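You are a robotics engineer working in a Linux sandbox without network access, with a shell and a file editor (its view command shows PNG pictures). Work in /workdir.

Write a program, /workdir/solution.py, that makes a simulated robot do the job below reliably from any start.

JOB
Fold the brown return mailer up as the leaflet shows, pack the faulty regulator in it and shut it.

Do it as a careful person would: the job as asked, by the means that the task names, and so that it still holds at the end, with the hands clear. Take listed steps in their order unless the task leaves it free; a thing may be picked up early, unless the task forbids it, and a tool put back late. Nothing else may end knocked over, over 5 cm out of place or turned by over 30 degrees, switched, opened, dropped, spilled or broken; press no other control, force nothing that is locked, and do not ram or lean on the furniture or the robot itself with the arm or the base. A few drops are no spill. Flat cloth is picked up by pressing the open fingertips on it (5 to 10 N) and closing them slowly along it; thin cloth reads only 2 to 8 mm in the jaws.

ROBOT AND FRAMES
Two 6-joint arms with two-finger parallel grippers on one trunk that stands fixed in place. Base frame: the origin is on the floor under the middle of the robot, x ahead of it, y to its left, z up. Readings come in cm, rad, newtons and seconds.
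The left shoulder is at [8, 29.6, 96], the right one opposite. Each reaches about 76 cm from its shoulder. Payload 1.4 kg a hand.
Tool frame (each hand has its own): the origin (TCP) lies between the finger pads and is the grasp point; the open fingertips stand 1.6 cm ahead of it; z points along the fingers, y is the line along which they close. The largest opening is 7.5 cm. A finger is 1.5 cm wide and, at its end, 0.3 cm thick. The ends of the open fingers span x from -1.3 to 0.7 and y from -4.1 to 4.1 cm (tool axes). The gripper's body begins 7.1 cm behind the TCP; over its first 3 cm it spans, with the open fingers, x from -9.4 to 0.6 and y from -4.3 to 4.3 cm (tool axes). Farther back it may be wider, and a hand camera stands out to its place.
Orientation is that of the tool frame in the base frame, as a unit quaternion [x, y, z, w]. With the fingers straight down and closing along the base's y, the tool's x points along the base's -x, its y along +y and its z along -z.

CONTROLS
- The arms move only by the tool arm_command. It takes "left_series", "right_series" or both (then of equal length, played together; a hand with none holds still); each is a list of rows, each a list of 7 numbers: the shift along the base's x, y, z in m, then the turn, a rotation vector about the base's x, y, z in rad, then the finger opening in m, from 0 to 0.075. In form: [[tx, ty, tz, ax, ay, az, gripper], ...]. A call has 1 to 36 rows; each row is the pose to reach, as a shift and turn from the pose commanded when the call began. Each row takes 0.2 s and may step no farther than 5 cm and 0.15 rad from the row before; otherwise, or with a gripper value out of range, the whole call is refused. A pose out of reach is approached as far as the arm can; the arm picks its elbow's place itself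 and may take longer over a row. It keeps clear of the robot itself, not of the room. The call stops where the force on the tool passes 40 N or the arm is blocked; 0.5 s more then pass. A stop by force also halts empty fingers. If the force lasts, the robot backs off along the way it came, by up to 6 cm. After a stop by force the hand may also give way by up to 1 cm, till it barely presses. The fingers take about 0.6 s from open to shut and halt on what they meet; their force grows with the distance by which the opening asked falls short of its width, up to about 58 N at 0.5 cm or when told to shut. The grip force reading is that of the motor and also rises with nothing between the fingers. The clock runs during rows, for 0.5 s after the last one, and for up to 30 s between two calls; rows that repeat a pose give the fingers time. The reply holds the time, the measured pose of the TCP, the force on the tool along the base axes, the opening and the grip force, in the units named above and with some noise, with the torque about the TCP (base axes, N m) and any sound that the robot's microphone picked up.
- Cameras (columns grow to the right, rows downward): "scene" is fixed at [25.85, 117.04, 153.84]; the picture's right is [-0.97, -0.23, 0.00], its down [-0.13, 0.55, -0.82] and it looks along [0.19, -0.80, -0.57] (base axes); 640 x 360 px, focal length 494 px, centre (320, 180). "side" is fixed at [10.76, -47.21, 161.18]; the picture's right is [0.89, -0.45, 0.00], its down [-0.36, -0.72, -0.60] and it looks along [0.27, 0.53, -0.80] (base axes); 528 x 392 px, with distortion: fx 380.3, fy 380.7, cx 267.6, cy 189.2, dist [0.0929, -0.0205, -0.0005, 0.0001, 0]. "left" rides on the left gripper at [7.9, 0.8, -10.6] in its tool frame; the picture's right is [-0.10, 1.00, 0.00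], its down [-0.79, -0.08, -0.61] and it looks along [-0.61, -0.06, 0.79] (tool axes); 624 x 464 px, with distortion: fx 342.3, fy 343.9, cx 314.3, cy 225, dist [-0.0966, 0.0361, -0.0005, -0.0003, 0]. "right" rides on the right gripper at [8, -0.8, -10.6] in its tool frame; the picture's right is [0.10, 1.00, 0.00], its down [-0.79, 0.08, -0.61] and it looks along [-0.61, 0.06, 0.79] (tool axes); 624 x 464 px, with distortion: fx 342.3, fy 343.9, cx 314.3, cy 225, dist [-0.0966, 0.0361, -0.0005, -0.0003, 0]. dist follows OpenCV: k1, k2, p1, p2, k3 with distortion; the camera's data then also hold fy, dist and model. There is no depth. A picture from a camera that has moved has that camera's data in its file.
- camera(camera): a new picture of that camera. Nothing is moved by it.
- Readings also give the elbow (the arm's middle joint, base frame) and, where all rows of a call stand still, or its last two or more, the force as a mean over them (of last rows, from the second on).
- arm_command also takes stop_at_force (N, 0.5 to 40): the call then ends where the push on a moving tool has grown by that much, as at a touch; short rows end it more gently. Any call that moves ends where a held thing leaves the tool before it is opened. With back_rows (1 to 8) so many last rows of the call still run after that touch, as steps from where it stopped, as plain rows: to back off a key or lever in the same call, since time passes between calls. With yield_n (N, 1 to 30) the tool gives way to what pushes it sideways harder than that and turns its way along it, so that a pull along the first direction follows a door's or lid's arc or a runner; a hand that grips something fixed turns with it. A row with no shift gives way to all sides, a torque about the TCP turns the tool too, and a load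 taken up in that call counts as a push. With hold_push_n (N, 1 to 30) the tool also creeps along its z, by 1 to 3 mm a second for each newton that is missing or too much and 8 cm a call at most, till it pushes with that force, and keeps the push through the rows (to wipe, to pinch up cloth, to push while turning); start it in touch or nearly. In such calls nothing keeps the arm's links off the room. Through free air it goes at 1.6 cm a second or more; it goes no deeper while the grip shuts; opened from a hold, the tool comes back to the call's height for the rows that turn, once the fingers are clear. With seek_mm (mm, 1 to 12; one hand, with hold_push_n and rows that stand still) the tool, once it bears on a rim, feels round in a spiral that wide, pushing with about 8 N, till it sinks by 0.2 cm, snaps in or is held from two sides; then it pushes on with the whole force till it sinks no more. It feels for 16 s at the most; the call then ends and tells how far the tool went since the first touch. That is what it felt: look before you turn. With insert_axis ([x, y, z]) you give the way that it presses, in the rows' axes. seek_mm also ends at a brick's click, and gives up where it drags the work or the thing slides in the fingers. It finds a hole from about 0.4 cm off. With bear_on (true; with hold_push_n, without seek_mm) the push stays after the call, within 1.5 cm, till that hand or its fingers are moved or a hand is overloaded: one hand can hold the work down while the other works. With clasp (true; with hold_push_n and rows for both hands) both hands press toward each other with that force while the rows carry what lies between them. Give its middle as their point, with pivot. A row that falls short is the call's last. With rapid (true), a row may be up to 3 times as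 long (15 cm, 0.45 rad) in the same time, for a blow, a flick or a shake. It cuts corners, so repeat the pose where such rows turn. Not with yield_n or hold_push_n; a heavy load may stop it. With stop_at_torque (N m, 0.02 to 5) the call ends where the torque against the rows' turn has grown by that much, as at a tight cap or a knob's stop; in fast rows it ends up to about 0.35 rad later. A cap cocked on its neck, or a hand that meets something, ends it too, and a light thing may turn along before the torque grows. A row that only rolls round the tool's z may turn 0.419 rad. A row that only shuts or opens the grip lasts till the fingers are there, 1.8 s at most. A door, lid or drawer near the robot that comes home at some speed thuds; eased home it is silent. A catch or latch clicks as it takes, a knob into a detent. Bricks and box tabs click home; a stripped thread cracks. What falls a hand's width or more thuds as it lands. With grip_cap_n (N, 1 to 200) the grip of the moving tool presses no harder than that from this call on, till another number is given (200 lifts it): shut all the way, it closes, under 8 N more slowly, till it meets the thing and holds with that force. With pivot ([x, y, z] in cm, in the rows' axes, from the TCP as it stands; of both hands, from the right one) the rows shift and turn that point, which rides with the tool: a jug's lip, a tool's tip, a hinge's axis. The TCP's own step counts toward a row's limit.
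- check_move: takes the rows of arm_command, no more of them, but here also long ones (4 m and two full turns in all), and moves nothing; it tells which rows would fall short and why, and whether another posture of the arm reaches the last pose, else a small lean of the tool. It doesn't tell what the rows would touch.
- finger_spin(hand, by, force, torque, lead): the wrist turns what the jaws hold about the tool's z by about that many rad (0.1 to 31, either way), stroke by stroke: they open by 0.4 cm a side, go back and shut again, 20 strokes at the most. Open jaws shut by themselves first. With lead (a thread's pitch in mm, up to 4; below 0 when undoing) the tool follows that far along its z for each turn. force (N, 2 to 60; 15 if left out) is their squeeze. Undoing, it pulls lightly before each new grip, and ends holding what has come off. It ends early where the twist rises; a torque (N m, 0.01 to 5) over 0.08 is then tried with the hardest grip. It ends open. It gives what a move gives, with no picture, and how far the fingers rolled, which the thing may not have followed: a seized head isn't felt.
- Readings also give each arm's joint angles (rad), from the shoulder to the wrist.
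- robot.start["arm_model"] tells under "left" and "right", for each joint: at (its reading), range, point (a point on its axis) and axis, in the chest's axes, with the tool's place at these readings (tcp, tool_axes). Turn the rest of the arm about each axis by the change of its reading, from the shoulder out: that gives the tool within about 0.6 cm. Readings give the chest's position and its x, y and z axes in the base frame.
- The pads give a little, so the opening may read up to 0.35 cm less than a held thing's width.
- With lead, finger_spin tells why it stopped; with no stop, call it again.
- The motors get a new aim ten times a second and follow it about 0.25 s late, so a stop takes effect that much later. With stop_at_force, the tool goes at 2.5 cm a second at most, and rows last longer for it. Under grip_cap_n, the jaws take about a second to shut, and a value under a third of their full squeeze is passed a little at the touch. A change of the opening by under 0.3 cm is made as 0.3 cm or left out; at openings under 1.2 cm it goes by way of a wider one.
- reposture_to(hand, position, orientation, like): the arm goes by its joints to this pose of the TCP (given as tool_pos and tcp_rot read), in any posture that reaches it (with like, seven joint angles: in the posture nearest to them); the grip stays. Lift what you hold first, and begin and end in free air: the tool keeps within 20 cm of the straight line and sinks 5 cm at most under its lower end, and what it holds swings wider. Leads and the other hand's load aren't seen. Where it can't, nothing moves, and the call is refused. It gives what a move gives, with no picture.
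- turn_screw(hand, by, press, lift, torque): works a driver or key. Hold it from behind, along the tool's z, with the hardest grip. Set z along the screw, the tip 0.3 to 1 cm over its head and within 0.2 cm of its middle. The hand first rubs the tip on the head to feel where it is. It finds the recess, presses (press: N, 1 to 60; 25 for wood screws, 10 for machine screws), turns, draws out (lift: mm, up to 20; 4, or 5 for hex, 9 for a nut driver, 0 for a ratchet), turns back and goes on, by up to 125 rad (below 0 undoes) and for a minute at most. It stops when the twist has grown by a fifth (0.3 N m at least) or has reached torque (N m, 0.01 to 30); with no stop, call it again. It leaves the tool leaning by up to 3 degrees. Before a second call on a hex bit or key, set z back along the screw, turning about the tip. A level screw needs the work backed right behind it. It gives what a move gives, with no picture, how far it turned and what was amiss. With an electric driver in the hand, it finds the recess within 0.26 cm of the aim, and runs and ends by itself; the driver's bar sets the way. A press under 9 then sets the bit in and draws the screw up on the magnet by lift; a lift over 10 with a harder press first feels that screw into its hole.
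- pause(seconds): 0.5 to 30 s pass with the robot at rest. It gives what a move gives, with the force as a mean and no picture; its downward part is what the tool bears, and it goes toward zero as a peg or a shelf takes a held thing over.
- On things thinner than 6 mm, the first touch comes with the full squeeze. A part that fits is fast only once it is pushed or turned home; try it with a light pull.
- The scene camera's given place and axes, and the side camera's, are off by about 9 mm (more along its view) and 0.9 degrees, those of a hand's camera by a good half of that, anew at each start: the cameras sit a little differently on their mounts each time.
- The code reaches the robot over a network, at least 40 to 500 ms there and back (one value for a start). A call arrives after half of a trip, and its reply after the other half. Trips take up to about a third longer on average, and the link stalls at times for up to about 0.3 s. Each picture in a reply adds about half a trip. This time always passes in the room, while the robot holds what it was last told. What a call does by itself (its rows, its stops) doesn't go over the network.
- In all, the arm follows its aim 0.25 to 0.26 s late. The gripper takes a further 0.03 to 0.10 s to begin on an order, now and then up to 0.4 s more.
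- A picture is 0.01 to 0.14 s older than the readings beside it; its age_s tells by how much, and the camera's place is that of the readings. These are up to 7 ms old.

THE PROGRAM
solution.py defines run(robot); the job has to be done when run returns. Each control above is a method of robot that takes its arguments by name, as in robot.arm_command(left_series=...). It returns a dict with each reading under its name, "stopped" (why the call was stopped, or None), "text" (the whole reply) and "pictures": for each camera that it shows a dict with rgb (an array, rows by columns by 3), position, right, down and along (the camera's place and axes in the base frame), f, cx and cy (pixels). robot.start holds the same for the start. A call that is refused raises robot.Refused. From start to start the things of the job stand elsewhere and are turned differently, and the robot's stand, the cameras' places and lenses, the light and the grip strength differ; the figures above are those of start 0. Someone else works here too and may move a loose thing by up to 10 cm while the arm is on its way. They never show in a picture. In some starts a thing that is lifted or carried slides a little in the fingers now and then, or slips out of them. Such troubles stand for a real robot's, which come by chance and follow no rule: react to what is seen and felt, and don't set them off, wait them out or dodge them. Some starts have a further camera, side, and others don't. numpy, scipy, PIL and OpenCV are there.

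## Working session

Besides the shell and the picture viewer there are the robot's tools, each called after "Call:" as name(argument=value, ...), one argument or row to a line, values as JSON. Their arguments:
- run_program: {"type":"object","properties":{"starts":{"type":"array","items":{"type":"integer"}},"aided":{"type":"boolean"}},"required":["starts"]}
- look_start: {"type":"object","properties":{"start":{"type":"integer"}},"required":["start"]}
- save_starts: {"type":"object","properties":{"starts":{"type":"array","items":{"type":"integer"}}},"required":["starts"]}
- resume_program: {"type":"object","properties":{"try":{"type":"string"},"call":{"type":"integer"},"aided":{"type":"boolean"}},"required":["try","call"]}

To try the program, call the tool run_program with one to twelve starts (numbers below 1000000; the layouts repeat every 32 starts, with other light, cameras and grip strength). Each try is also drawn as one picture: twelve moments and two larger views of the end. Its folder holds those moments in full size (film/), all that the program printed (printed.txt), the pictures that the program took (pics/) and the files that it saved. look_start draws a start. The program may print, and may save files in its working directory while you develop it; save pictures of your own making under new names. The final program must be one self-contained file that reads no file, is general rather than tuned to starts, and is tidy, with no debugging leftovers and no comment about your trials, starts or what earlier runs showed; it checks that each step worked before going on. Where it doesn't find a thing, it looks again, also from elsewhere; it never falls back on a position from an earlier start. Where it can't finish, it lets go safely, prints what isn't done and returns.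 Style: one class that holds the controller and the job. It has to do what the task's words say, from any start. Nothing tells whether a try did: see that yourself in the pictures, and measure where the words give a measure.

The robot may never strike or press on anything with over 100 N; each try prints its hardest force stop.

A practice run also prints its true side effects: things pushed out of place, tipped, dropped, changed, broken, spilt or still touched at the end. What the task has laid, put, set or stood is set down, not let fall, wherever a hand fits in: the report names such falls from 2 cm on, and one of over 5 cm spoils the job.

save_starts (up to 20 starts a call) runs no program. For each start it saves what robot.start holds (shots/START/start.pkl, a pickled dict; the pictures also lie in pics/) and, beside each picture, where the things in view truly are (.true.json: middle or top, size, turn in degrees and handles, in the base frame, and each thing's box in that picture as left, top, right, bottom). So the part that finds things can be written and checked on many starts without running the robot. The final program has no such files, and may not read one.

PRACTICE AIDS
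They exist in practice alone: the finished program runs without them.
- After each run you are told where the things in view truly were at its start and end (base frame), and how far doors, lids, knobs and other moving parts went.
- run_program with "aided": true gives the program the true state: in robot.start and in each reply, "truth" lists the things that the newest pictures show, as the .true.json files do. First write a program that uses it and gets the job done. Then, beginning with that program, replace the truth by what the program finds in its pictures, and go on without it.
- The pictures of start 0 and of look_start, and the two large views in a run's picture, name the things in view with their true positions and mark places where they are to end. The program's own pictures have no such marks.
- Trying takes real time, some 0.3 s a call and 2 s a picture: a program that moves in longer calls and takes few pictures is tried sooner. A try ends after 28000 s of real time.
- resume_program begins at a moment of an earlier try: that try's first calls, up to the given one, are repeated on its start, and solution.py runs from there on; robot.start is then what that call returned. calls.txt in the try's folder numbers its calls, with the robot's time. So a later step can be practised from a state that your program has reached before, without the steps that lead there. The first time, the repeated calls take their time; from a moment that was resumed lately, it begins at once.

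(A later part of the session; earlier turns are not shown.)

```bash
cd /workdir; cat src/arm.py
```

```text
STIFFNESS = np.array([250, 350, 250, 20, 22, 18.])
JOINTS = [0, 1, 3, 4, 5, 6]
ELBOW_STRAIGHT, SHOULDER_AHEAD, WRIST_LINK = 0.24, 2.0, 7.39
KNUCKLE = np.array([-4.4, 0, -16.64])
TIP = np.array([0.3, 0, 1.6])
MOUNTING_PLATE = np.array([[-12, -46, 77], [17, 46, 87]])
TILTS = np.array([(0, 0, 0)] + [rotz(way) @ (rad(tilt), 0, 0) for tilt in (4, 8, 12, 17, 22, 28) for way in range(0, 360, 30)])
PITCHES = np.outer(rad(np.arange(-28, 29, 4)), (0, 1, 0))
Pose = namedtuple('Pose', 'place turn opening point push', defaults=(0.0, TIP, np.zeros(3)))
# Balls that cover a finger (at no opening) and the rest of the hand: x, y, z in the tool frame and radius.
FINGER_BALLS = np.array([(-0.3, 0.15, 0.9, 0.7), (-0.8, 0.3, -0.7, 1.1), (-0.5, 0.6, -2.6, 1.2), (-2.9, 0.6, -2.6, 1.2),
                         (-0.7, 0.9, -5, 1.5), (-3.1, 0.9, -5, 1.5), (-5.5, 0.9, -5.2, 1.5), (-7.6, 0.9, -6, 1.2)])
FINGER_ENDS = 8
HAND_BALLS = np.array([(x, y, -9, 2.3) for x in (-7.4, -4.4, -1.4) for y in (-2.3, 2.3)]
                      + [(x, y, -7.9, 1) for x in (-8.6, -5.8, -3, -0.2) for y in (-3.7, 3.7)]
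                      + [(-4.4, 0, -13, 3.3), (-4.4, 0, -17, 3.6), (1.5, 0, -12.5, 1), (4.5, 0, -12, 1), (8.3, 0, -11.3, 2.1)])


class Hitch(Exception):
    """A step did not go as planned."""


class Unfinished(Exception):
    """A step failed at every attempt."""


class Arm:
    def start_arms(self, robot):
        self.robot, self.reply = robot, robot.start
        chest = np.array(self.reply['chest position'])
        self.arm = {}
        self.reply['arm_model'] = self.reply.get('arm_model') or MODEL  # DEV
        for hand, model in self.reply['arm_model'].items():
            self.arm[hand] = dict(at=np.array(model['at'])[JOINTS], range=np.array(model['range'])[JOINTS],
                                  point=np.array(model['point'])[JOINTS] + chest, axis=unit(np.array(model['axis'])[JOINTS]),
                                  tcp=np.array(model['tcp']) + chest,
                                  turn=Rotation.from_matrix(np.array(model['tool_axes']).T).as_matrix())
        self.aim = {hand: self.read(hand) for hand in HANDS}
        self.opening = {hand: self.reply[hand + '_width'] for hand in HANDS}
        self.obstacles, self.adrift, self.random = {'mounting plate': MOUNTING_PLATE}, set(HANDS), np.random.default_rng(0)
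        self.holder, self.clicks, self.attempt = None, 0, 0

    # ---- kinematics

    def read(self, hand):
        return np.array(self.reply[hand + '_tool_pos']), Rotation.from_quat(self.reply[hand + '_tcp_rot']).as_matrix()

    def joints(self, hand):
        return np.array(self.reply[hand + '_joint angles'])[JOINTS]

    def force(self, hand):
        return np.array(self.reply[hand + '_contact_force'])

    def forward(self, hand, q):
        """Place and turn of the tool, with the axis and a point of each joint."""
        arm, R, t, axes, points = self.arm[hand], np.eye(3), np.zeros(3), [], []
        for axis, point, angle in zip(arm['axis'], arm['point'], q - arm['at']):
            axes.append(R @ axis)
            points.append(R @ point + t)
            turn = rotv(axis * angle)
            t, R = t + R @ (point - turn @ point), R @ turn
        return R @ arm['tcp'] + t, R @ arm['turn'], np.array(axes), np.array(points)

    def inverse(self, hand, p, R):
        """Joint readings for true poses, and how far they stay from their ends (negative: out of reach)."""
        arm = self.arm[hand]
        base, shoulder, elbow, wrist, knuckle, _ = arm['point']
        upper, fore = np.linalg.norm(elbow - shoulder), np.linalg.norm(wrist - elbow)
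        out = p + R @ KNUCKLE - (*base[:2], shoulder[2])
        ahead, mirror = unit(out * (1, 1, 0)), np.sign(arm['axis'][0, 2])
        pitch = np.arctan2((R[..., 2] * ahead).sum(-1), R[..., 2, 2]) % (2 * np.pi)
        sway = np.arccos(np.clip(mirror * (R[..., 2] * np.cross(UP, ahead)).sum(-1), -1, 1))
        across = np.cos(pitch)[..., None] * ahead - np.sin(pitch)[..., None] * UP
        r = (out * ahead).sum(-1) - SHOULDER_AHEAD - WRIST_LINK * np.sin(pitch)
        h = out[..., 2] - WRIST_LINK * np.cos(pitch)
        bend = (r * r + h * h - upper ** 2 - fore ** 2) / (2 * upper * fore)
        crook = np.arccos(np.clip(bend, -1, 1))
        lift = np.arctan2(r, h) - np.arctan2(fore * np.sin(crook), upper + fore * np.cos(crook))
        q = np.stack([mirror * np.arctan2(ahead[..., 1], ahead[..., 0]), lift, crook + ELBOW_STRAIGHT, pitch - lift - crook - ELBOW_STRAIGHT,
                      sway, -mirror * np.arctan2((R[..., 1] * across).sum(-1), (R[..., 0] * across).sum(-1))], -1) - self.x[OFFSET[hand]]
        low, high = arm['range'].T
        return q, np.minimum(np.minimum(q - low, high - q).min(-1), 2 * (0.99 - bend))

    def misreading(self, hand, x):
        return x[OFFSET[hand]] + x[PLAY[hand]]

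    def tool(self, hand, x=None):
        """Where the tool truly is, by the estimate."""
        q, (p, R) = self.joints(hand), self.read(hand)
        before, after = self.forward(hand, q), self.forward(hand, q + self.misreading(hand, self.x if x is None else x))
        return p + after[0] - before[0], after[1] @ before[1].T @ R

    def aim_for(self, hand, p, R, point, push):
        """The pose to command so that this point of the tool is truly at p and pushes with that force."""
        q = self.inverse(hand, p - R @ point, R)[0]
        at, turn, axes, points = self.forward(hand, q + self.x[OFFSET[hand]])
        after = self.forward(hand, q - 0.7 * self.x[PLAY[hand]] + np.cross(axes, p - points) @ push / 100 / STIFFNESS)
        return p - R @ point + after[0] - at, after[1] @ turn.T @ R

    def plan(self, hand, poses, moving=None, pinch=False):
        """Commands for poses in the base frame, each tilted as little as keeps the arm within reach and clear.

        The crease named as moving, and all that it carries, is meant to be touched.
        A pinch keeps one tilt throughout, and that in the plane of the pads.
        """
        place, turn, opening, point, push = (np.array(column) for column in zip(*poses))
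        tilts = PITCHES if pinch else TILTS
        R = Rotation.from_rotvec(tilts).as_matrix()
        R = turn[:, None] @ R if pinch else R @ turn[:, None]
        q, margin = self.inverse(hand, place[:, None] - (R @ point[:, None, :, None])[..., 0], R)
        gap = self.clearance(hand, q.reshape(-1, 6), opening.max(), FINGER_ENDS, moving).reshape(margin.shape)
        cost = deg(np.linalg.norm(tilts, axis=1)) ** 2 / 30 + 400 * np.maximum(0.12 - margin, 0) + 8 * np.maximum(1 - gap, 0) ** 2
        change = deg(np.linalg.norm(tilts[:, None] - tilts, axis=-1)) ** 2 * (1000 if pinch else 0.25)
        for i in range(len(poses) - 1, 0, -1):
            cost[i - 1] += (cost[i] + change).min(1)
        chosen = [cost[0].argmin()]
        for row in cost[1:]:
            chosen.append((row + change[chosen[-1]]).argmin())
        picked = np.arange(len(poses)), chosen
        self.planned = deg(np.linalg.norm(tilts[chosen], axis=1)).max(), margin[picked].min(), gap[picked].min()  # DEV
        if self.planned[0] > 13 or self.planned[2] < 0: print('   plan', hand, moving, 'tilt %.0f margin %.2f gap %.1f' % self.planned, gap[picked].argmin(), len(poses))  # DEV
        if margin[picked].min() < 0.02:
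            raise Hitch('out of reach')
        return [(*self.aim_for(hand, place[i], R[i, k], point[i], push[i]), opening[i]) for i, k in enumerate(chosen)]

    # ---- free paths

    def balls(self, hand, postures, opening):
        """Centres (for each posture) and radii of the balls that cover an arm; the fingers come first."""
        arm, R, t, links = self.arm[hand], np.eye(3)[None], np.zeros((1, 3)), []
        for axis, point, angles in zip(arm['axis'], arm['point'], (postures - arm['at']).T):
            turn = Rotation.from_rotvec(np.outer(angles, axis)).as_matrix()
            t, R = t + (R @ (point - turn @ point)[..., None])[..., 0], R @ turn
            links.append((R, t))
        finger = FINGER_BALLS + (0, opening / 2, 0, 0)
        tool = np.vstack([np.stack([finger, finger * (1, -1, 1, 1)], 1).reshape(-1, 4), HAND_BALLS])
        _, _, elbow, wrist, knuckle, _ = arm['point']
        crook = 6 * unit(np.cross(wrist - elbow, arm['axis'][2]))
        parts = ((5, arm['tcp'] + tool[:, :3] @ arm['turn'].T, tool[:, 3]),
                 (3, np.array([knuckle + 2.5 * arm['axis'][4], (knuckle + wrist) / 2]), [4.4, 4]),
                 (2, np.linspace(wrist, elbow + crook, 6), np.linspace(4.3, 6, 6)))
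        centres = [points @ links[link][0].transpose(0, 2, 1) + links[link][1][:, None] for link, points, _ in parts]
        return np.concatenate(centres, 1), np.concatenate([radii for _, _, radii in parts])

    def clearance(self, hand, postures, opening, skip=0, moving=None):
        """For each posture, the arm's distance from the mailer, the furniture and the other arm."""
        centres, radii = self.balls(hand, postures + self.x[OFFSET[hand]], opening)
        centres, radii, other = centres[:, skip:], radii[skip:], other_hand(hand)
        others, other_radii = self.balls(other, self.joints(other)[None] + self.x[OFFSET[other]], self.opening[other])
        gaps = [centres[..., 2] - TABLE, distance_to_panels(panel_frames(self.x), centres, moving),
                (np.linalg.norm(centres[:, :, None] - others, axis=-1) - other_radii).min(-1) - 1]
        for low, high in self.obstacles.values():
            gaps.append(np.linalg.norm(centres - np.clip(centres, low, high), axis=-1))
        return (np.min(gaps, 0) - radii).min(1)

    def route(self, hand, goal, opening, margin=3.0):
        """Postures that lead to the goal through free air: the shortest way over random stations."""
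        start, (low, high) = self.joints(hand), self.arm[hand]['range'].T
        random, scale = self.random, np.array([45, 45, 30, 15, 15, 8.])
        stations = start + random.uniform(-0.1, 1.1, (160, 1)).clip(0, 1) * (goal - start)
        stations += random.uniform(0.15, 1, (160, 1)) * random.normal((0, -0.4, 0.1, -0.2, 0, 0), (.3, .3, .3, .35, .3, .2), (160, 6))
        stations = np.clip(stations, low + (0.1, 0.1, 0.5, 0.1, 0.1, 0.1), high - 0.1)
        stations = np.vstack([start, goal, stations[self.clearance(hand, stations, opening) > margin][:60]])
        length = np.linalg.norm((stations[:, None] - stations) * scale, axis=-1) + 3
        tight, cost, checked = self.clearance(hand, stations[:2], opening), length.copy(), set()
        while True:
            came_from = dijkstra(cost, indices=1, return_predecessors=True)[1]
            path = [0]
            while path[-1] != 1:
                path.append(came_from[path[-1]])
            fresh = {(min(a, b), max(a, b)) for a, b in zip(path, path[1:])} - checked
            if not fresh or len(checked) > 400:
                return stations[path]
            for a, b in fresh:
                postures = np.linspace(stations[a], stations[b], int(length[a, b] / 1.5) + 2)
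                from_ends = np.linalg.norm((postures[:, None] - stations[:2]) * scale, axis=-1)
                wanted = np.minimum(margin, (tight - 0.3 + 0.15 * from_ends).min(1))
                cost[a, b] = cost[b, a] = length[a, b] + 30 * np.maximum(wanted - self.clearance(hand, postures, opening), 0).sum()
            checked |= fresh

    # ---- motion

    def call(self, control, **arguments):
        self.reply = {**self.reply, **getattr(self.robot, control)(**arguments)}
        self.clicks += sum(line.count('click') for line in self.reply['text'].splitlines() if line.startswith('heard'))
        self.note(control, arguments)  # DEV

    def wait(self, seconds):
        self.call('pause', seconds=seconds)

    def rows(self, hand, way, step, turn):
        (p0, R0), g0, rows = self.aim[hand], self.opening[hand], []
        for p1, R1, g1 in way:
            p1, R1, g1 = p0 if p1 is None else p1, R0 if R1 is None else R1, g0 if g1 is None else g1
            swing = logr(R1 @ R0.T)
            count = int(max(1, np.ceil(np.linalg.norm(p1 - p0) / step), np.ceil(np.linalg.norm(swing) / turn)))
            rows += [(p0 + (p1 - p0) * s, rotv(swing * s) @ R0, g0 + (g1 - g0) * s) for s in np.arange(1, count + 1) / count]
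            p0, R0, g0 = p1, R1, g1
        return rows

    def go(self, ways, step=3.0, turn=0.13, carrying=False, **options):
        """Lead each hand through its list of (place, turn, opening); card that slips off a finger is no reason to stop."""
        series = {hand: self.rows(hand, way, step, turn) for hand, way in ways.items()}
        count = max(map(len, series.values()))
        series = {hand: [rows[int(np.ceil((i + 1) * len(rows) / count)) - 1] for i in range(count)] for hand, rows in series.items()}
        for first in range(0, count, 36):
            call = {}
            for hand, rows in series.items():
                p0, R0 = self.aim[hand]
                call[hand + '_series'] = [[*((p - p0) / 100).tolist(), *logr(R @ R0.T).tolist(), float(np.clip(g, 0, 7.5)) / 100]
                                          for p, R, g in rows[first:first + 36]]
            self.call('arm_command', **call, **options)
            stopped = self.reply['stopped'] or ''
            short = stopped or 'out of reach' in self.reply['text']
            wanted = {hand: series[hand][first:] if hand in series else [(*self.aim[hand], self.opening[hand])] for hand in HANDS}
            for hand in HANDS:
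                if hand in series and not short:
                    p, R, self.opening[hand] = wanted[hand][:36][-1]
                    self.aim[hand] = p, R
                elif hand in series or stopped:
                    self.aim[hand], self.opening[hand] = self.read(hand), self.reply[hand + '_width']
                    self.adrift.add(hand)
            self.restate()  # DEV
            if 'left the tool' in stopped and not carrying:
                row = int(re.search(r'row (\d+)', stopped)[1])
                return self.go({hand: way[row:] or way[-1:] for hand, way in wanted.items()}, step + 0.1, turn + 0.005, **options)
            if short:
                raise Hitch(stopped or 'a hand fell short of its aim')

    def move(self, hand, *way, **options):
        self.go({hand: way}, **options)

    def insist(self, hand, pose, most=1.5):
        """Make up for what the soft joints give under load, by no more than so far."""
        begin = self.aim[hand][0]
        for _ in range(3):
            p, R = self.tool(hand)
            miss = pose.place - p - R @ pose.point
            if np.linalg.norm(miss) < 0.15:
                return
            shift = self.aim[hand][0] + miss - begin
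            self.move(hand, (begin + shift * min(1, most / np.linalg.norm(shift)), None, None))

    def travel(self, hand, target, **options):
        """Go to the target round whatever is in the way. After a stop, the commanded pose is named anew there."""
        p, R, opening = target
        opening = self.opening[hand] if opening is None else opening
        stations, way = self.route(hand, self.inverse(hand, p, R)[0] + self.x[OFFSET[hand]], max(opening, self.opening[hand])), []
        for a, b in zip(stations, stations[1:]):
            fine = [self.forward(hand, q)[:2] for q in np.linspace(a, b, 12)]
            need = max(max(np.linalg.norm(u[0] - v[0]) / 4, np.linalg.norm(logr(u[1] @ v[1].T)) / 0.125) for u, v in zip(fine, fine[1:]))
            way += [(*self.forward(hand, q)[:2], None) for q in np.linspace(a, b, int(11 * need) + 2)[1:]]
        way = [(p1, R1, None if i < 2 else opening) for i, (p1, R1, _) in enumerate(way[:-1])] + [(p, R, opening)]
        self.move(hand, *way, step=4.5, turn=0.14, **options)
        if hand in self.adrift:
            self.call('reposture_to', hand=hand, position=p.tolist(), orientation=Rotation.from_matrix(R).as_quat().tolist(),
                      like=self.reply[hand + '_joint angles'])
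            self.adrift.remove(hand)
            self.restate()  # DEV
```

```bash
cd /workdir; cat src/see.py
```

```text
PLAY_SIZE = rad(np.array([.15, .15, .15, .4, .5, .5]))
CAMERA, SIGHT = np.array([8, 0, -10.6]), unit([-0.35, 0, 0.94])
EDGE_PLACES = np.arange(16, 44, 0.5)
LABEL_HEIGHT = TABLE + 3.1
FINGER_CORNER = np.array([[0.7, -3.87, 1.4], [0.7, 3.87, 1.4]])


def lattice(*axes):
    return np.stack(np.meshgrid(*axes, indexing='ij'), -1).reshape(-1, len(axes))


def sample(image, pixels):
    """The image at these pixels (rows by columns by 2), 0 outside it."""
    return cv2.remap(image, *np.moveaxis(pixels.astype(np.float32), -1, 0), cv2.INTER_LINEAR)


def find_fingertip(rgb, pixel, reach=36, zoom=4):
    """The topmost point of the dark finger near this pixel, if the ground behind it is bright."""
    u, v = np.round(pixel).astype(int)
    patch = rgb[v - reach:v + reach + 10, u - reach:u + reach, 0].astype(np.float32)
    patch = cv2.resize(patch, None, fx=zoom, fy=zoom, interpolation=cv2.INTER_CUBIC)
    ground, finger = np.median(patch[:reach * zoom // 2]), np.percentile(patch[-10 * zoom:], 15)
    if ground < finger * 1.6 + 15:
        return None
    mask = (patch < (ground + finger) / 2).astype(np.uint8)
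    mask = cv2.morphologyEx(mask, cv2.MORPH_OPEN, cv2.getStructuringElement(cv2.MORPH_ELLIPSE, (15, 15)))
    count, labels, stats, _ = cv2.connectedComponentsWithStats(mask)
    if count < 2:
        return None
    ys, xs = np.nonzero(labels == 1 + stats[1:, 4].argmax())
    if ys.min() < 2:
        return None
    return np.array([xs[ys < ys.min() + 3 * zoom].mean() + .5, ys.min()]) / zoom - .5 + (u - reach, v - reach)


class See:
    def start_estimate(self):
        self.x = np.zeros(STATES)
        spread = np.full(STATES, rad(0.1))
        self.x[2], spread[:3] = TABLE + CARD / 2, 0.05
        for hand in HANDS:
            spread[OFFSET[hand]], spread[PLAY[hand]] = rad(np.array([.6, .6, .8, 2, 2, 2])), PLAY_SIZE
            spread[MOUNT[hand]] = [.3, .3, .3, .008, .008, .008]
        self.P, self.before = np.diag(spread ** 2), self.x.copy()
        self.seen_from = {hand: self.joints(hand) for hand in HANDS}
        self.edge, self.edge_votes, self.grey = 22.0, np.zeros(len(EDGE_PLACES)), {}
        self.tray, self.regulator, self.fixed = None, None, []

    def expect(self, index, value, spread):
        """Forget what was known of these states and take a new guess."""
        index = np.atleast_1d(np.arange(STATES)[index])
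        self.P[index, :] = self.P[:, index] = 0
        self.P[index, index] = np.square(spread)
        if value is not None:
            self.x[index] = value

    def loosen(self, index, spread):
        self.P[index, index] += np.square(spread)

    def view(self, pic, x=None):
        """Turn and place of a picture's camera, and its shift and turn for each state."""
        hand, x, J = pic['camera'], self.x if x is None else x, np.zeros((6, STATES))
        if hand not in HANDS:
            return given_view(pic), J
        (R, t), (p0, R0), (p1, R1) = given_view(pic), self.read(hand), self.tool(hand, x)
        mount = x[MOUNT[hand]]
        t = p1 + R1 @ (R0.T @ (t - p0) + mount[:3])
        _, _, axes, points = self.forward(hand, self.joints(hand) + self.misreading(hand, x))
        J[:, OFFSET[hand]] = J[:, PLAY[hand]] = np.vstack([np.cross(axes, t - points).T, axes.T])
        J[:, MOUNT[hand]] = np.kron(np.eye(2), R1)
        return (R1 @ rotv(mount[3:]) @ R0.T @ R, t), J

    def bare_table(self, view, rays):
        """Which rays meet the table where only the mailer can lie."""
        spot = view[1][:2] + rays[:, :2] * (TABLE - view[1][2]) / np.minimum(rays[:, 2:], -1e-3)
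        bare = (spot[:, 0] > self.edge + 1) & (spot[:, 0] < self.edge + 42) & (spot[:, 1] > -35) & (spot[:, 1] < 62)
        return bare if self.tray is None else bare & (np.linalg.norm(spot - self.tray[:2], axis=1) > 12)

    def develop(self, camera, pic):
        """Add maps of how brown and how bright each pixel is, where an arm hides things, and what is surely card (1) or not (-1)."""
        pic = dict(pic, camera=camera)
        height, width = pic['rgb'].shape[:2]
        smooth = cv2.GaussianBlur(pic['rgb'].astype(np.float32), (0, 0), 0.7) + 6
        brown, bright = np.log(smooth[..., 0] / smooth[..., 2]), np.log(smooth.mean(2))
        view, pixels = self.view(pic)[0], lattice(np.arange(4, height, 8), np.arange(4, width, 8))[:, ::-1]
        rays = rays_of(pic, view, pixels)
        bare = self.bare_table(view, rays)
        bright -= np.percentile(bright, 85)
        tint, light = brown[4::8, 4::8].ravel(), bright[4::8, 4::8].ravel()
        table = bare & (light > -0.6) & (tint < self.grey.get(camera, 9) + 0.15)
        if table.sum() > 100:
            self.grey[camera] = np.median(tint[table & (tint < np.percentile(tint[table], 20) + 0.12)])
        brown -= self.grey.get(camera, 0.2)
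        hidden = ((bright < -0.72) & (brown < 0.18)) | (bright < -1.45)
        hidden = cv2.dilate(cv2.morphologyEx(hidden.astype(np.uint8), cv2.MORPH_OPEN, np.ones((7, 7), np.uint8)), np.ones((5, 5), np.uint8))
        for hand in HANDS:
            centres, radii = self.balls(hand, self.joints(hand)[None] + self.x[OFFSET[hand]], 0)
            for centre, radius in zip(centres[0, -6:], radii[-6:]):
                depth = (centre - view[1]) @ view[0][:, 2]
                if hand != camera and depth > 8:
                    cv2.circle(hidden, np.round(project(pic, view, centre)).astype(int), int(radius * pic['f'] / depth), 1, -1)
        bare = cv2.resize(bare.reshape(-1, len(range(4, width, 8))).astype(np.float32), (width, height))
        card = np.minimum(np.clip((brown - 0.19) / 0.1, -1, 1), bare) * (1 - hidden)
        return dict(pic, brown=brown, bright=bright, hidden=hidden.astype(np.float32), card=card, pixels=pixels)

    def search(self, pic, middle, reach, swing):
        """The stand near this one at which the mailer's outline best parts card from table, and the share of it that does."""
        view, x = self.view(pic)[0], self.x.copy()
        for step, turn, gap in ((2, 8, 1.3), (0.5, 2, 0.6)):
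            x[STAND] = middle
            frames = panel_frames(x)
            inside, outside = (carry(frames, RIM_PANEL, RIM_POINT + side * gap * RIM_NORMAL) for side in (-1, 1))
            clear = np.flatnonzero(np.isinf(cast(frames, view[1], outside - view[1]).min(1)))[::3]
            probes = np.vstack([inside[clear], outside[clear]])
            flat = (probes[:, :2] - middle[:2]) @ rotv(middle[2] * UP)[:2, :2]
            changes = lattice(*(np.arange(-most, most + 0.01, by) for most, by in ((reach, step), (reach, step), (swing, turn))))
            stands, scores = middle + changes * (1, 1, rad(1)), []
            for some in np.array_split(stands, len(stands) // 2000 + 1):
                points = np.dstack([stood(some, flat), np.tile(probes[:, 2], (len(some), 1))])
                scores.append(sample(pic['card'], project(pic, view, points)) @ np.repeat([0.5, -0.5], len(clear)) / len(clear))
            scores = np.concatenate(scores)
            best = (scores - 0.002 * np.linalg.norm(changes / (step, step, turn), axis=1)).argmax()
            middle, reach, swing = stands[best], 2, 8
        return middle, scores[best]

    def overlap(self, pic, x):
        """How many of the picture's cells agree with this estimate as to where card is, and how many don't."""
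        view, card = self.view(pic, x)[0], pic['card'][4::8, 4::8].ravel()
        sure = (card > 0.5) | (card < -0.95)
        covered = np.isfinite(cast(panel_frames(x), view[1], rays_of(pic, view, pic['pixels'])[sure]).min(1, initial=np.inf))
        return (covered & (card[sure] > 0)).sum(), (covered != (card[sure] > 0)).sum()

    def edge_model(self, pic, view, frames, x):
        """The edges that should show: panel, point on the blank, way across in the picture, and what lies either side."""
        count = len(RIM_PANEL)
        panel, fold, face = np.tile(RIM_PANEL, 2), np.tile(RIM_FOLD, 2), np.repeat([1., -1.], count)
        local, outward = np.tile(RIM_POINT, (2, 1)) + face[:, None] * UP * CARD / 2, np.tile(RIM_NORMAL, (2, 1))
        point, out = carry(frames, panel, local), carry(frames, panel, outward, False)
        normal = frames[0][panel, :, 2] * face[:, None]
        sight = unit(view[1] - point)
        face_shows = (normal * sight).sum(1) > 0.08
        pixel = project(pic, view, point)
        height, width = pic['rgb'].shape[:2]
        depth = (point - view[1]) @ view[0][:, 2]
        cut_width = (out * sight).sum(1) * CARD * pic['f'] / np.maximum(depth, 1)
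        keep = np.where(face_shows, (cut_width < 0.7) | (cut_width > 1.5), cut_width > 0.7)
        keep &= ~fold | ((face < 0) & (x[5 + panel] > rad(55)))
        keep &= (depth > 3) & (np.abs(pixel - (width / 2, height / 2)) < (width / 2 - 4, height / 2 - 4)).all(1)
        panel, fold, local, point, out, normal, pixel, face_shows, cut_width = (
            a[keep] for a in (panel, fold, local, point, out, normal, pixel, face_shows, cut_width))
        along = project(pic, view, point + 0.02 * np.cross(normal, out)) - pixel
        across = unit(along[:, ::-1] * (1, -1) + 1e-12)
        inward = np.where(face_shows[:, None], out, normal)
        across *= np.sign(((pixel - project(pic, view, point - 0.02 * inward)) * across).sum(1))[:, None]
        hits = cast(frames, view[1], point - view[1])
        hits[np.arange(len(panel)), panel] = np.inf
        seen = hits.min(1, initial=np.inf) > 0.995
        backed = np.zeros(len(panel), bool)
        for reach in (1.5, 4) if len(panel) else ():
            rays = rays_of(pic, view, pixel + reach * across)
            backed |= np.isfinite(cast(frames, view[1], rays).min(1)) | ~self.bare_table(view, rays)
        # kind 0: face | table, 1: face | cut, 2: cut | table, 3: cut | other, 4: face | other
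        both = face_shows & (cut_width > 1.5)
        kind = np.where(fold, 4 * (both | backed), np.where(both, 1, np.where(face_shows, 4 * backed, 2 + backed)))
        return panel[seen], local[seen], pixel[seen], across[seen], kind[seen]

    def edge_rows(self, pic, view, J_view, frames, x, panel, local, across):
        """The edges' pixels, and how far each state moves them across."""
        point = carry(frames, panel, local)
        pixel = project(pic, view, point)
        slope = np.stack([((project(pic, view, point + e * 1e-3) - pixel) * across).sum(1) for e in np.eye(3)], 1) * 1e3
        J = -np.c_[slope, np.cross(point - view[1], slope)] @ J_view
        J[:, POSE] = np.c_[slope, np.cross(point - x[:3], slope)]
        every = np.arange(1, len(PANELS))
        axes, pivots = carry(frames, every, AXIS[1:], False), carry(frames, every, PIVOT[1:])
        J[:, CREASES] = CHAIN[panel] * (np.cross(axes, point[:, None] - pivots) * slope[:, None]).sum(2)
        return pixel, J

    def edge_strength(self, pic, pixel, across, kind, offsets):
        """How much the picture looks like each edge at these offsets across it (0 to 1), and where it is hidden."""
        def at(name, shift):
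            pixels = pixel[:, None] + (offsets + shift)[None, :, None] * across[:, None]
            return sample(pic[name], np.clip(pixels, 0, np.array(pic[name].shape[::-1]) - 1))
        fades, lightens = at('brown', -1.5) - at('brown', 1.5), at('bright', 1.2) - at('bright', -1.2)
        bare, card = np.clip((0.35 - at('brown', 3.5)) / 0.15, 0, 1), np.clip((at('brown', -3) - 0.12) / 0.12, 0, 1)
        strength = np.choose(kind[:, None], [fades / 0.25 * bare * card, -lightens / 0.4 * card,
                                             (lightens / 0.5 + np.maximum(fades, 0) / 0.6) * bare,
                                             lightens / 0.4, np.hypot(lightens, fades) / 0.3 * card])
        hidden = np.maximum(at('hidden', -2), at('hidden', 2)) > 0.1
        return np.where(hidden, 0, np.tanh(np.maximum(strength, 0))), hidden

    def edges_found(self, pic, x, slack):
        """For each point of an edge that should show, how strongly it does so within this many pixels."""
        _, _, *edges = self.edge_model(pic, self.view(pic, x)[0], panel_frames(x), x)
        if not len(edges[0]):
            return np.zeros(0)
        strength, hidden = self.edge_strength(pic, *edges, np.arange(-slack, slack + 1.))
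        return strength.max(1)[~hidden.any(1)]

    def fit(self, pic, x, rounds=(24, 16, 10, 6, 4, 3)):
        """Pull the estimate, beginning at x, onto the picture's edges."""
        x, prior = x.copy(), np.linalg.inv(self.P)
        information = prior
        for widest in rounds:
            (view, J_view), frames = self.view(pic, x), panel_frames(x)
            panel, local, pixel, across, kind = self.edge_model(pic, view, frames, x)
            if len(panel) < 5:
                break
            _, J = self.edge_rows(pic, view, J_view, frames, x, panel, local, across)
            reach = np.clip(3 * np.sqrt(((J @ self.P) * J).sum(1)), 3, widest)
            offsets = np.arange(-widest - .5, widest + .6, 0.5)
            strength, _ = self.edge_strength(pic, pixel, across, kind, offsets)
            a, b, c = strength[:, :-2], strength[:, 1:-1], strength[:, 2:]
            peak = np.where((b >= a) & (b > c) & (b > 0.2) & (np.abs(offsets[1:-1]) <= reach[:, None]), b, 0)
            where = offsets[1:-1] + 0.25 * np.clip((a - c) / np.minimum(a - 2 * b + c, -1e-6), -1, 1)
            change = np.zeros(STATES)
            for share in (0.6, 0.4, 0.3, 0.25):
                width = np.maximum(reach * share, 0.9)
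                miss = where - (J @ change)[:, None]
                vote = peak ** 2 * np.exp(-0.5 * (miss / width[:, None]) ** 2)
                total = vote.sum(1) + 1e-9
                weight = total / (total + 0.15) / (1.6 * width) ** 2
                information = prior + J.T @ (J * weight[:, None])
                change = np.linalg.solve(information, J.T @ (weight * (vote * where).sum(1) / total) - prior @ (x - self.x))
            x += change
        return x, information

    def seat_camera(self, hand, pic):
        """Refine the camera's seat by where the open fingertips show."""
        def pixels(x):
            p, R = self.tool(hand, x)
            return project(pic, self.view(pic, x)[0], p + FINGER_CORNER @ R.T)
        expected = pixels(self.x)
        found = [find_fingertip(pic['rgb'], pixel) for pixel in expected]
        if any(tip is None for tip in found):
            return False
        H = np.zeros((4, STATES))
        for i in range(STATES)[MOUNT[hand]]:
            H[:, i] = (pixels(self.x + 1e-4 * np.eye(STATES)[i]) - expected).ravel() / 1e-4
        miss, S = (np.array(found) - expected).ravel(), H @ self.P @ H.T + 1.5 ** 2 * np.eye(4)
        if miss @ np.linalg.solve(S, miss) > 20:
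            return False
        gain = np.linalg.solve(S, H @ self.P).T
        self.x, self.P = self.x + gain @ miss, self.P - gain @ H @ self.P
        return True

    def moved_on(self, hand):
        """The joints' play is only partly what it was at the last look."""
        q = self.joints(hand)
        kept = np.ones(STATES)
        kept[PLAY[hand]] = 0.85 * np.exp(-np.linalg.norm(q - self.seen_from[hand]) / 0.8)
        self.seen_from[hand] = q
        self.x, self.P = self.x * kept, self.P * np.outer(kept, kept)
        self.P[PLAY[hand], PLAY[hand]] += np.diag((1 - kept[PLAY[hand]] ** 2) * PLAY_SIZE ** 2)

    def scan(self, pic, x, name, guess):
        """Try a crease at the angles about and between its former one and the one expected, with some favour for that."""
        low, high = sorted((guess, deg(self.before[crease(name)])))
        x, angles = x.copy(), np.r_[guess, np.arange(low - 16, high + 17, 3 if name in ('back', 'lid') else 5)]
        scores = []
        for angle in angles:
            x[crease(name)] = rad(angle)
            support = (self.edges_found(pic, x, 5) - 0.3).sum() - 0.3 * self.overlap(pic, x)[1]
            scores.append(support - min(((angle - guess) / 8) ** 2, 8))
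        return rad(angles[np.argmax(scores)])

    def track(self, pic, guesses, stand, least=0):
        """Fit the estimate to a hand's picture, beginning at this stand; False if that doesn't come out right."""
        before, begin = (self.x.copy(), self.P.copy()), self.x.copy()
        begin[STAND] += change_of(self.x[STAND], stand)
        if guesses:
            begin[STAND] = self.fit(pic, begin)[0][STAND]
        for name, guess in guesses.items():
            begin[crease(name)] = self.scan(pic, begin, name, guess)
            self.expect(crease(name), begin[crease(name)], rad(5))
        x, information = self.fit(pic, begin)
        self.surprise = (x - self.x) @ np.linalg.solve(self.P, x - self.x)  # DEV
        if (x - self.x) @ np.linalg.solve(self.P, x - self.x) > 40:
            self.expect(STAND, begin[STAND], (1.5, 1.5, rad(4)))
            x, information = self.fit(pic, begin)
        (right, wrong), edges = self.overlap(pic, x), self.edges_found(pic, x, 2)
        share = ((edges > 0.3).sum() + 5) / (len(edges) + 7)
        self.seen = right, wrong, 100 * share, len(edges)  # DEV
        good = share > (0.42 if wrong < 40 + 0.2 * right else 0.53) and right >= least and wrong < 80 + right
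        self.x, self.P = (x, np.linalg.inv(information)) if good else before
        return good

    def update(self, pic, guesses, reach=0, swing=0, touched=True):
        """Take in a hand's picture, first searching so far around; the guesses are for creases that have just been worked."""
        self.moved_on(pic['camera'])
        if touched:
            self.loosen(STAND, vec(0.3, 0.3, rad(1)))
            self.loosen(np.arange(STATES)[CREASES], np.where(np.abs(self.x[CREASES]) > 0.1, rad(1), rad(0.1)))
        for name in self.fixed:
            self.expect(crease(name), rad(90), rad(1))
        for name, guess in guesses.items():
            self.expect(crease(name), rad(guess), rad(20))
        if not reach and self.track(pic, guesses, self.x[STAND]):
            return True
        stand, score = self.search(pic, self.x[STAND], reach or 12, swing or 32)
        self.found = stand * (1, 1, 57.3), score  # DEV
        return score > (0.3 if swing > 90 else 0.1) and self.track(pic, guesses, stand, 150)

    def picture(self, camera):
        self.call('camera', camera=camera)
        return self.develop(camera, self.reply['pictures'][camera])

    def look(self, hand, **guesses):
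        found = self.update(self.picture(hand), guesses)
        self.compare(hand, guesses)  # DEV
        if not found:
            raise Hitch('the mailer is not as expected')

    def look_from_afar(self, hand, target, distance=34, swing=0, pitch=8, roll=0):
        """Point a hand's camera at a place, as nearly from this side and distance as the arm can."""
        out = target[:2] - self.arm[hand]['point'][0, :2]
        changes = lattice([0, -20, 20, -40, 40], np.arange(0, 50, 7), [0, -15, 15], [0, -5, 5, 10])
        views = changes[np.argsort(np.linalg.norm(changes / (2, 1, 1, 0.4), axis=1))] + (swing, pitch, roll, distance)
        R = np.array([down(deg(np.arctan2(out[1], out[0])) + view[0], *view[1:3]) for view in views])
        p = target - R @ CAMERA - views[:, 3:] * (R @ SIGHT)
        q, margin = self.inverse(hand, p, R)
        usable = np.flatnonzero((margin > 0.2) & (self.clearance(hand, q, 7.5) > 3))
        if not len(usable):
            raise Hitch('no place to look from')
        self.travel(hand, (*self.aim_for(hand, p[usable[0]], R[usable[0]], np.zeros(3), np.zeros(3)), 7.5))
        return self.picture(hand)

    def note_table_edge(self, pic):
        """Count for each x of EDGE_PLACES along how much of it the picture shows table ahead and something else behind."""
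        spots = lattice(EDGE_PLACES, np.arange(-36, 56), [TABLE]).reshape(len(EDGE_PLACES), -1, 3)
        table = np.clip((0.25 - pic['brown']) / 0.1, -1, 1) * (1 - pic['hidden'])
        ahead, behind = (sample(table, project(pic, self.view(pic)[0], spots + (shift, 0, 0))) for shift in (1, -1))
        clear = inland((spots[..., :2] - self.x[:2]) @ rotv(self.x[5] * UP)[:2, :2]) == 0
        self.edge_votes += (np.maximum(np.minimum(ahead, -behind), 0) * clear).sum(1)
        if self.tray is None and self.edge_votes.max() > 5:
            self.edge = EDGE_PLACES[np.convolve(self.edge_votes, [1, 2, 3, 2, 1], 'same').argmax()]

    def find_label(self, pic):
        """The regulator's middle and the way of its axis, by the red label on its top; None if that doesn't show."""
        red, green, blue = np.moveaxis(np.log(cv2.GaussianBlur(pic['rgb'].astype(np.float32), (0, 0), 1) + 6), -1, 0)
        mask = cv2.morphologyEx((red + blue - 2 * green > 0.25).astype(np.uint8), cv2.MORPH_CLOSE, np.ones((5, 5), np.uint8))
        count, labels, stats, _ = cv2.connectedComponentsWithStats(mask)
        view = self.view(pic)[0]
        for i in 1 + np.argsort(-stats[1:, 4])[:8]:
            rays = rays_of(pic, view, np.argwhere(labels == i)[:, ::-1])
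            spots = view[1][:2] + rays[:, :2] * (LABEL_HEIGHT - view[1][2]) / np.minimum(rays[:, 2:], -1e-3)
            middle, (variances, axes) = spots.mean(0), np.linalg.eigh(np.cov(spots.T, bias=True))
            width, length = np.sqrt(12 * np.maximum(variances, 0))
            self.label = width, length  # DEV
            if self.edge < middle[0] < self.edge + 48 and abs(middle[1]) < 55 and 0.7 < width < 2 and 1.5 < length < 3.2:
                return np.r_[middle, np.arctan2(axes[1, 1], axes[0, 1])]
        return None
```

```bash
cd /workdir; cat src/dev.py; cat dev/b.py; cat dev/full.py; cat dev/s.py; cat dev/l.sh; cat dev/ed.py
```

```text
import pickle,builtins
LOG=[]
def print(*a):
    LOG.append(' '.join(map(str,a)))
    if __name__=='__main__' and 'Fake' in globals(): builtins.print(*a)
np.set_printoptions(precision=2, suppress=True, linewidth=170)
TRUE={'front wall':'front','back wall':'back','lid':'lid','tuck flap':'tuck'}
for _w,_s in (('left','L'),('right','R')):
    TRUE.update({_w+' outer wall':'outer'+_s,_w+' wall top':'top'+_s,_w+' inner wall':'inner'+_s,_w+' lid wing':'wing'+_s,_w+' front ear':'frontear'+_s,_w+' back ear':'backear'+_s})
def true_state(truth):
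    ang={TRUE[t['name'][20:]]:t['now'] for t in truth or [] if 'now' in t and t['name'][20:] in TRUE}
    m=[t for t in truth or [] if t['name']=='brown return mailer']; pose=None
    if m:
        pose=np.r_[m[0]['centre'],m[0]['yaw'],m[0]['tilt']]
        if m[0]['tilt']==0:
            ys=[]
            for t in truth:
                k=TRUE.get(t['name'][20:])
                if k in('outerL','outerR','front','back') or (k in('topL','topR','innerL','innerR','lid','tuck')):
                    a=AXIS[PANEL[k]]; ys.append(wrap(deg(np.arctan2(t['axis'][1],t['axis'][0])-np.arctan2(a[1],a[0]))-pose[3]))
            if ys: pose[3]+=np.clip(np.median(ys),-.5,.5)
    return pose,ang
class Dev:
    n=0; stage=0; last={}; truth=None; seen=(0,0,0,0); found=None; surprise=0; PEEK=True
    def start_dev(self):
        self.log=[]
        if 'RESUME' in globals():
            self.__dict__.update(pickle.loads(RESUME)); self.stage_count=0; self.truth=[]; self.stage=globals().get('STAGE',self.stage)
    def state(self): return pickle.dumps({k:v for k,v in self.__dict__.items() if k not in('log','robot','reply','arm','truth')})
    def note(self,control,args):
        self.n+=1; r=self.reply; kw={}
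        if control=='camera':
            self.truth=r.get('truth'); kw=dict(cam=args['camera'],tag='',pic=r['pictures'][args['camera']],truth=self.truth)
        else:
            extra=[l for l in r['text'].split('\n') if not l.startswith(('left_','right_','clock','chest')) and 'joints allow' not in l and 'stops so far' not in l]
            if extra: print('  #%d'%self.n,[l[:110] for l in extra])
        import sys; f=sys._getframe(); st=[]
        while f: st.append(f.f_code.co_name); f=f.f_back
        self.log.append(dict(kind='pic' if kw else 'move',n=self.n,state=self.state(),stack=st[2:8],r={k:v for k,v in r.items() if k not in('pictures','arm_model')},**kw))
    def restate(self):
        if self.log: self.log[-1]['state']=self.state()
    def save(self):
        pickle.dump(self.log,open('log.pkl','wb')); open('log.txt','w').write('\n'.join(LOG)+'\n'); builtins.print(self.stage,self.n,LOG[-1][:150])
    def changes(self,ang):
        ch={k:ang[k] for k in PANEL if k in ang and abs(ang[k]-self.last.get(k,0))>2.5}; self.last=dict(self.last,**ch)
        return ' '.join('%s %.0f'%kv for kv in ch.items())
    def peek(self,cam):
        if not self.PEEK or self.truth is None: return
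        self.call('camera',camera=cam); pose,ang=true_state(self.truth); self.log[-1]['tag']='peek'
        print('#%d peek'%self.n,cam[0],'' if pose is None or not pose[4] else 'tilt %d'%pose[4],self.changes(ang),'F',rotv([0,0,-self.x[5]])@self.force(cam),'w',self.reply[cam+'_width']); self.restate()
    def trouble(self):
        import traceback,sys
        print('   at #%d'%self.n,'>'.join(f.name for f in traceback.extract_tb(sys.exc_info()[2])[1:]))
    def compare(self,cam,guesses):
        pose,ang=true_state(self.truth); s=''
        if pose is not None:
            s='err(%.1f %.1f %.1f)%s '%(self.x[0]-pose[0],self.x[1]-pose[1],wrap(deg(self.x[5])-pose[3]),' t%d'%pose[4] if pose[4] else '')
        s+=self.changes(ang)+' | '+' '.join('%s%s=%.0f'%(k,'' if abs(self.angle(k)-ang.get(k,self.angle(k)))<6 else '!(%.0f)'%ang[k],self.angle(k)) for k in list(PANEL)[1:] if k in guesses or abs(self.angle(k)-ang.get(k,self.angle(k)))>6)
        print('#%d'%self.n,cam[0],'(%.1f %.1f %.0f)'%(*self.x[:2],deg(self.x[5])),s,'%d/%d %d%%%d s%.0f'%(*(self.seen+(0,0))[:4],self.surprise),'' if self.found is None else 'f%.2f'%self.found[1]); self.found=None; self.restate()
    def compare_regulator(self):
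        t=[t for t in self.truth or [] if 'faulty' in t['name'] and 'centre' in t]
        print('#%d reg'%self.n,self.regulator*(1,1,57.3),np.array(self.label),t and (t[0]['centre'],t[0]['yaw'],t[0]['tilt'])); self.restate()
    def inB(self,p): return rotv([0,0,-self.x[5]])@(p-np.r_[self.x[:2],TABLE])
    def achieve(self,task,work,done=None,creases=()):
        self.stage_count=getattr(self,'stage_count',0)+1
        if self.stage_count<self.stage: return
        if self.stage_count>globals().get('LAST',99): raise SystemExit
        self.stage=self.stage_count
        Job.achieve(self,task,work,done,creases)
class X(Dev,Job,Arm,See):
    def __init__(self,robot):
        self.start_arms(robot); self.start_estimate(); self.start_dev()
"""b.py exp.py [RUN CALL]: build solution.py from src + experiment, optionally with the state of an earlier try"""
import sys,pickle,glob
d=pickle.load(open('/workdir/shots/0/start.pkl','rb'))
src='MODEL=%r\n'%d['arm_model']
if len(sys.argv)>2:
    r=sorted(glob.glob('/workdir/runs/%s*'%sys.argv[2]))[-1]
    e=[e for e in pickle.load(open(r+'/log.pkl','rb')) if e['n']==int(sys.argv[3])][0]
    src+='RESUME=%r\n'%e['state']; print(r,e['kind'],e['r']['clock'])
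if len(sys.argv)>4: src+='STAGE=%s\n'%sys.argv[4]
if len(sys.argv)>5: src+='LAST=%s\n'%sys.argv[5]
src+=''.join(open('/workdir/src/'+f).read()+'\n' for f in ['geo.py','arm.py','see.py','job.py','dev.py'])+open('/workdir/dev/'+sys.argv[1]).read()
compile(src,'s','exec'); open('/workdir/solution.py','w').write(src)
def run(robot):
    c=X(robot)
    try: c.do_job()
    except SystemExit: pass
    finally: c.save()
"""s.py first [last]: one block per try with what went amiss"""
import sys,glob,re
lo=int(sys.argv[1]); hi=int(sys.argv[2]) if len(sys.argv)>2 else 9999
for d in sorted(glob.glob('/workdir/runs/*')):
    k=int(d.split('/')[-1].split('_')[0])
    if not lo<=k<=hi: continue
    try: L=open(d+'/log.txt').read().split('\n')
    except Exception: print(d,'no log',open(d+'/printed.txt').read()[-600:]); continue
    print('##',d.split('/')[-1],open(d+'/calls.txt').read().split('\n')[-2],'drags',sum(l.startswith('  drag') for l in L),'|',L[-2][:90]); st=''
    for l in L:
        if l.startswith('=='): st=l.split()[1]
        elif l.startswith(('Trouble','   not yet','   at #','Not done')) or (l.startswith('  #') and not re.search(r"left the tool|'heard: click(, click)?'\]",l)): print('  [%s]'%st,l.strip()[:170])
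    p=open(d+'/printed.txt').read()
    if 'Traceback' in p: print(p[-700:])
#!/bin/bash
# l.sh RUN from to : log between stages
awk -v a=$2 -v b=${3:-$2} '/^==/{s=$2} s>=a&&s<=b' /workdir/runs/$1*/log.txt | cut -c1-${W:-150}
class Ed:
    def __init__(s,f): s.p='/workdir/src/'+f+'.py'; s.s=open(s.p).read()
    def __call__(s,a,b):
        assert s.s.count(a)==1,(s.s.count(a),a); s.s=s.s.replace(a,b); open(s.p,'w').write(s.s)
    def between(s,a,b,new):
        i=s.s.index(a); j=s.s.index(b,i+1); s.s=s.s[:i]+new+s.s[j:]; open(s.p,'w').write(s.s)
job,see,arm,geo,dev=map(Ed,'job see arm geo dev'.split())
```

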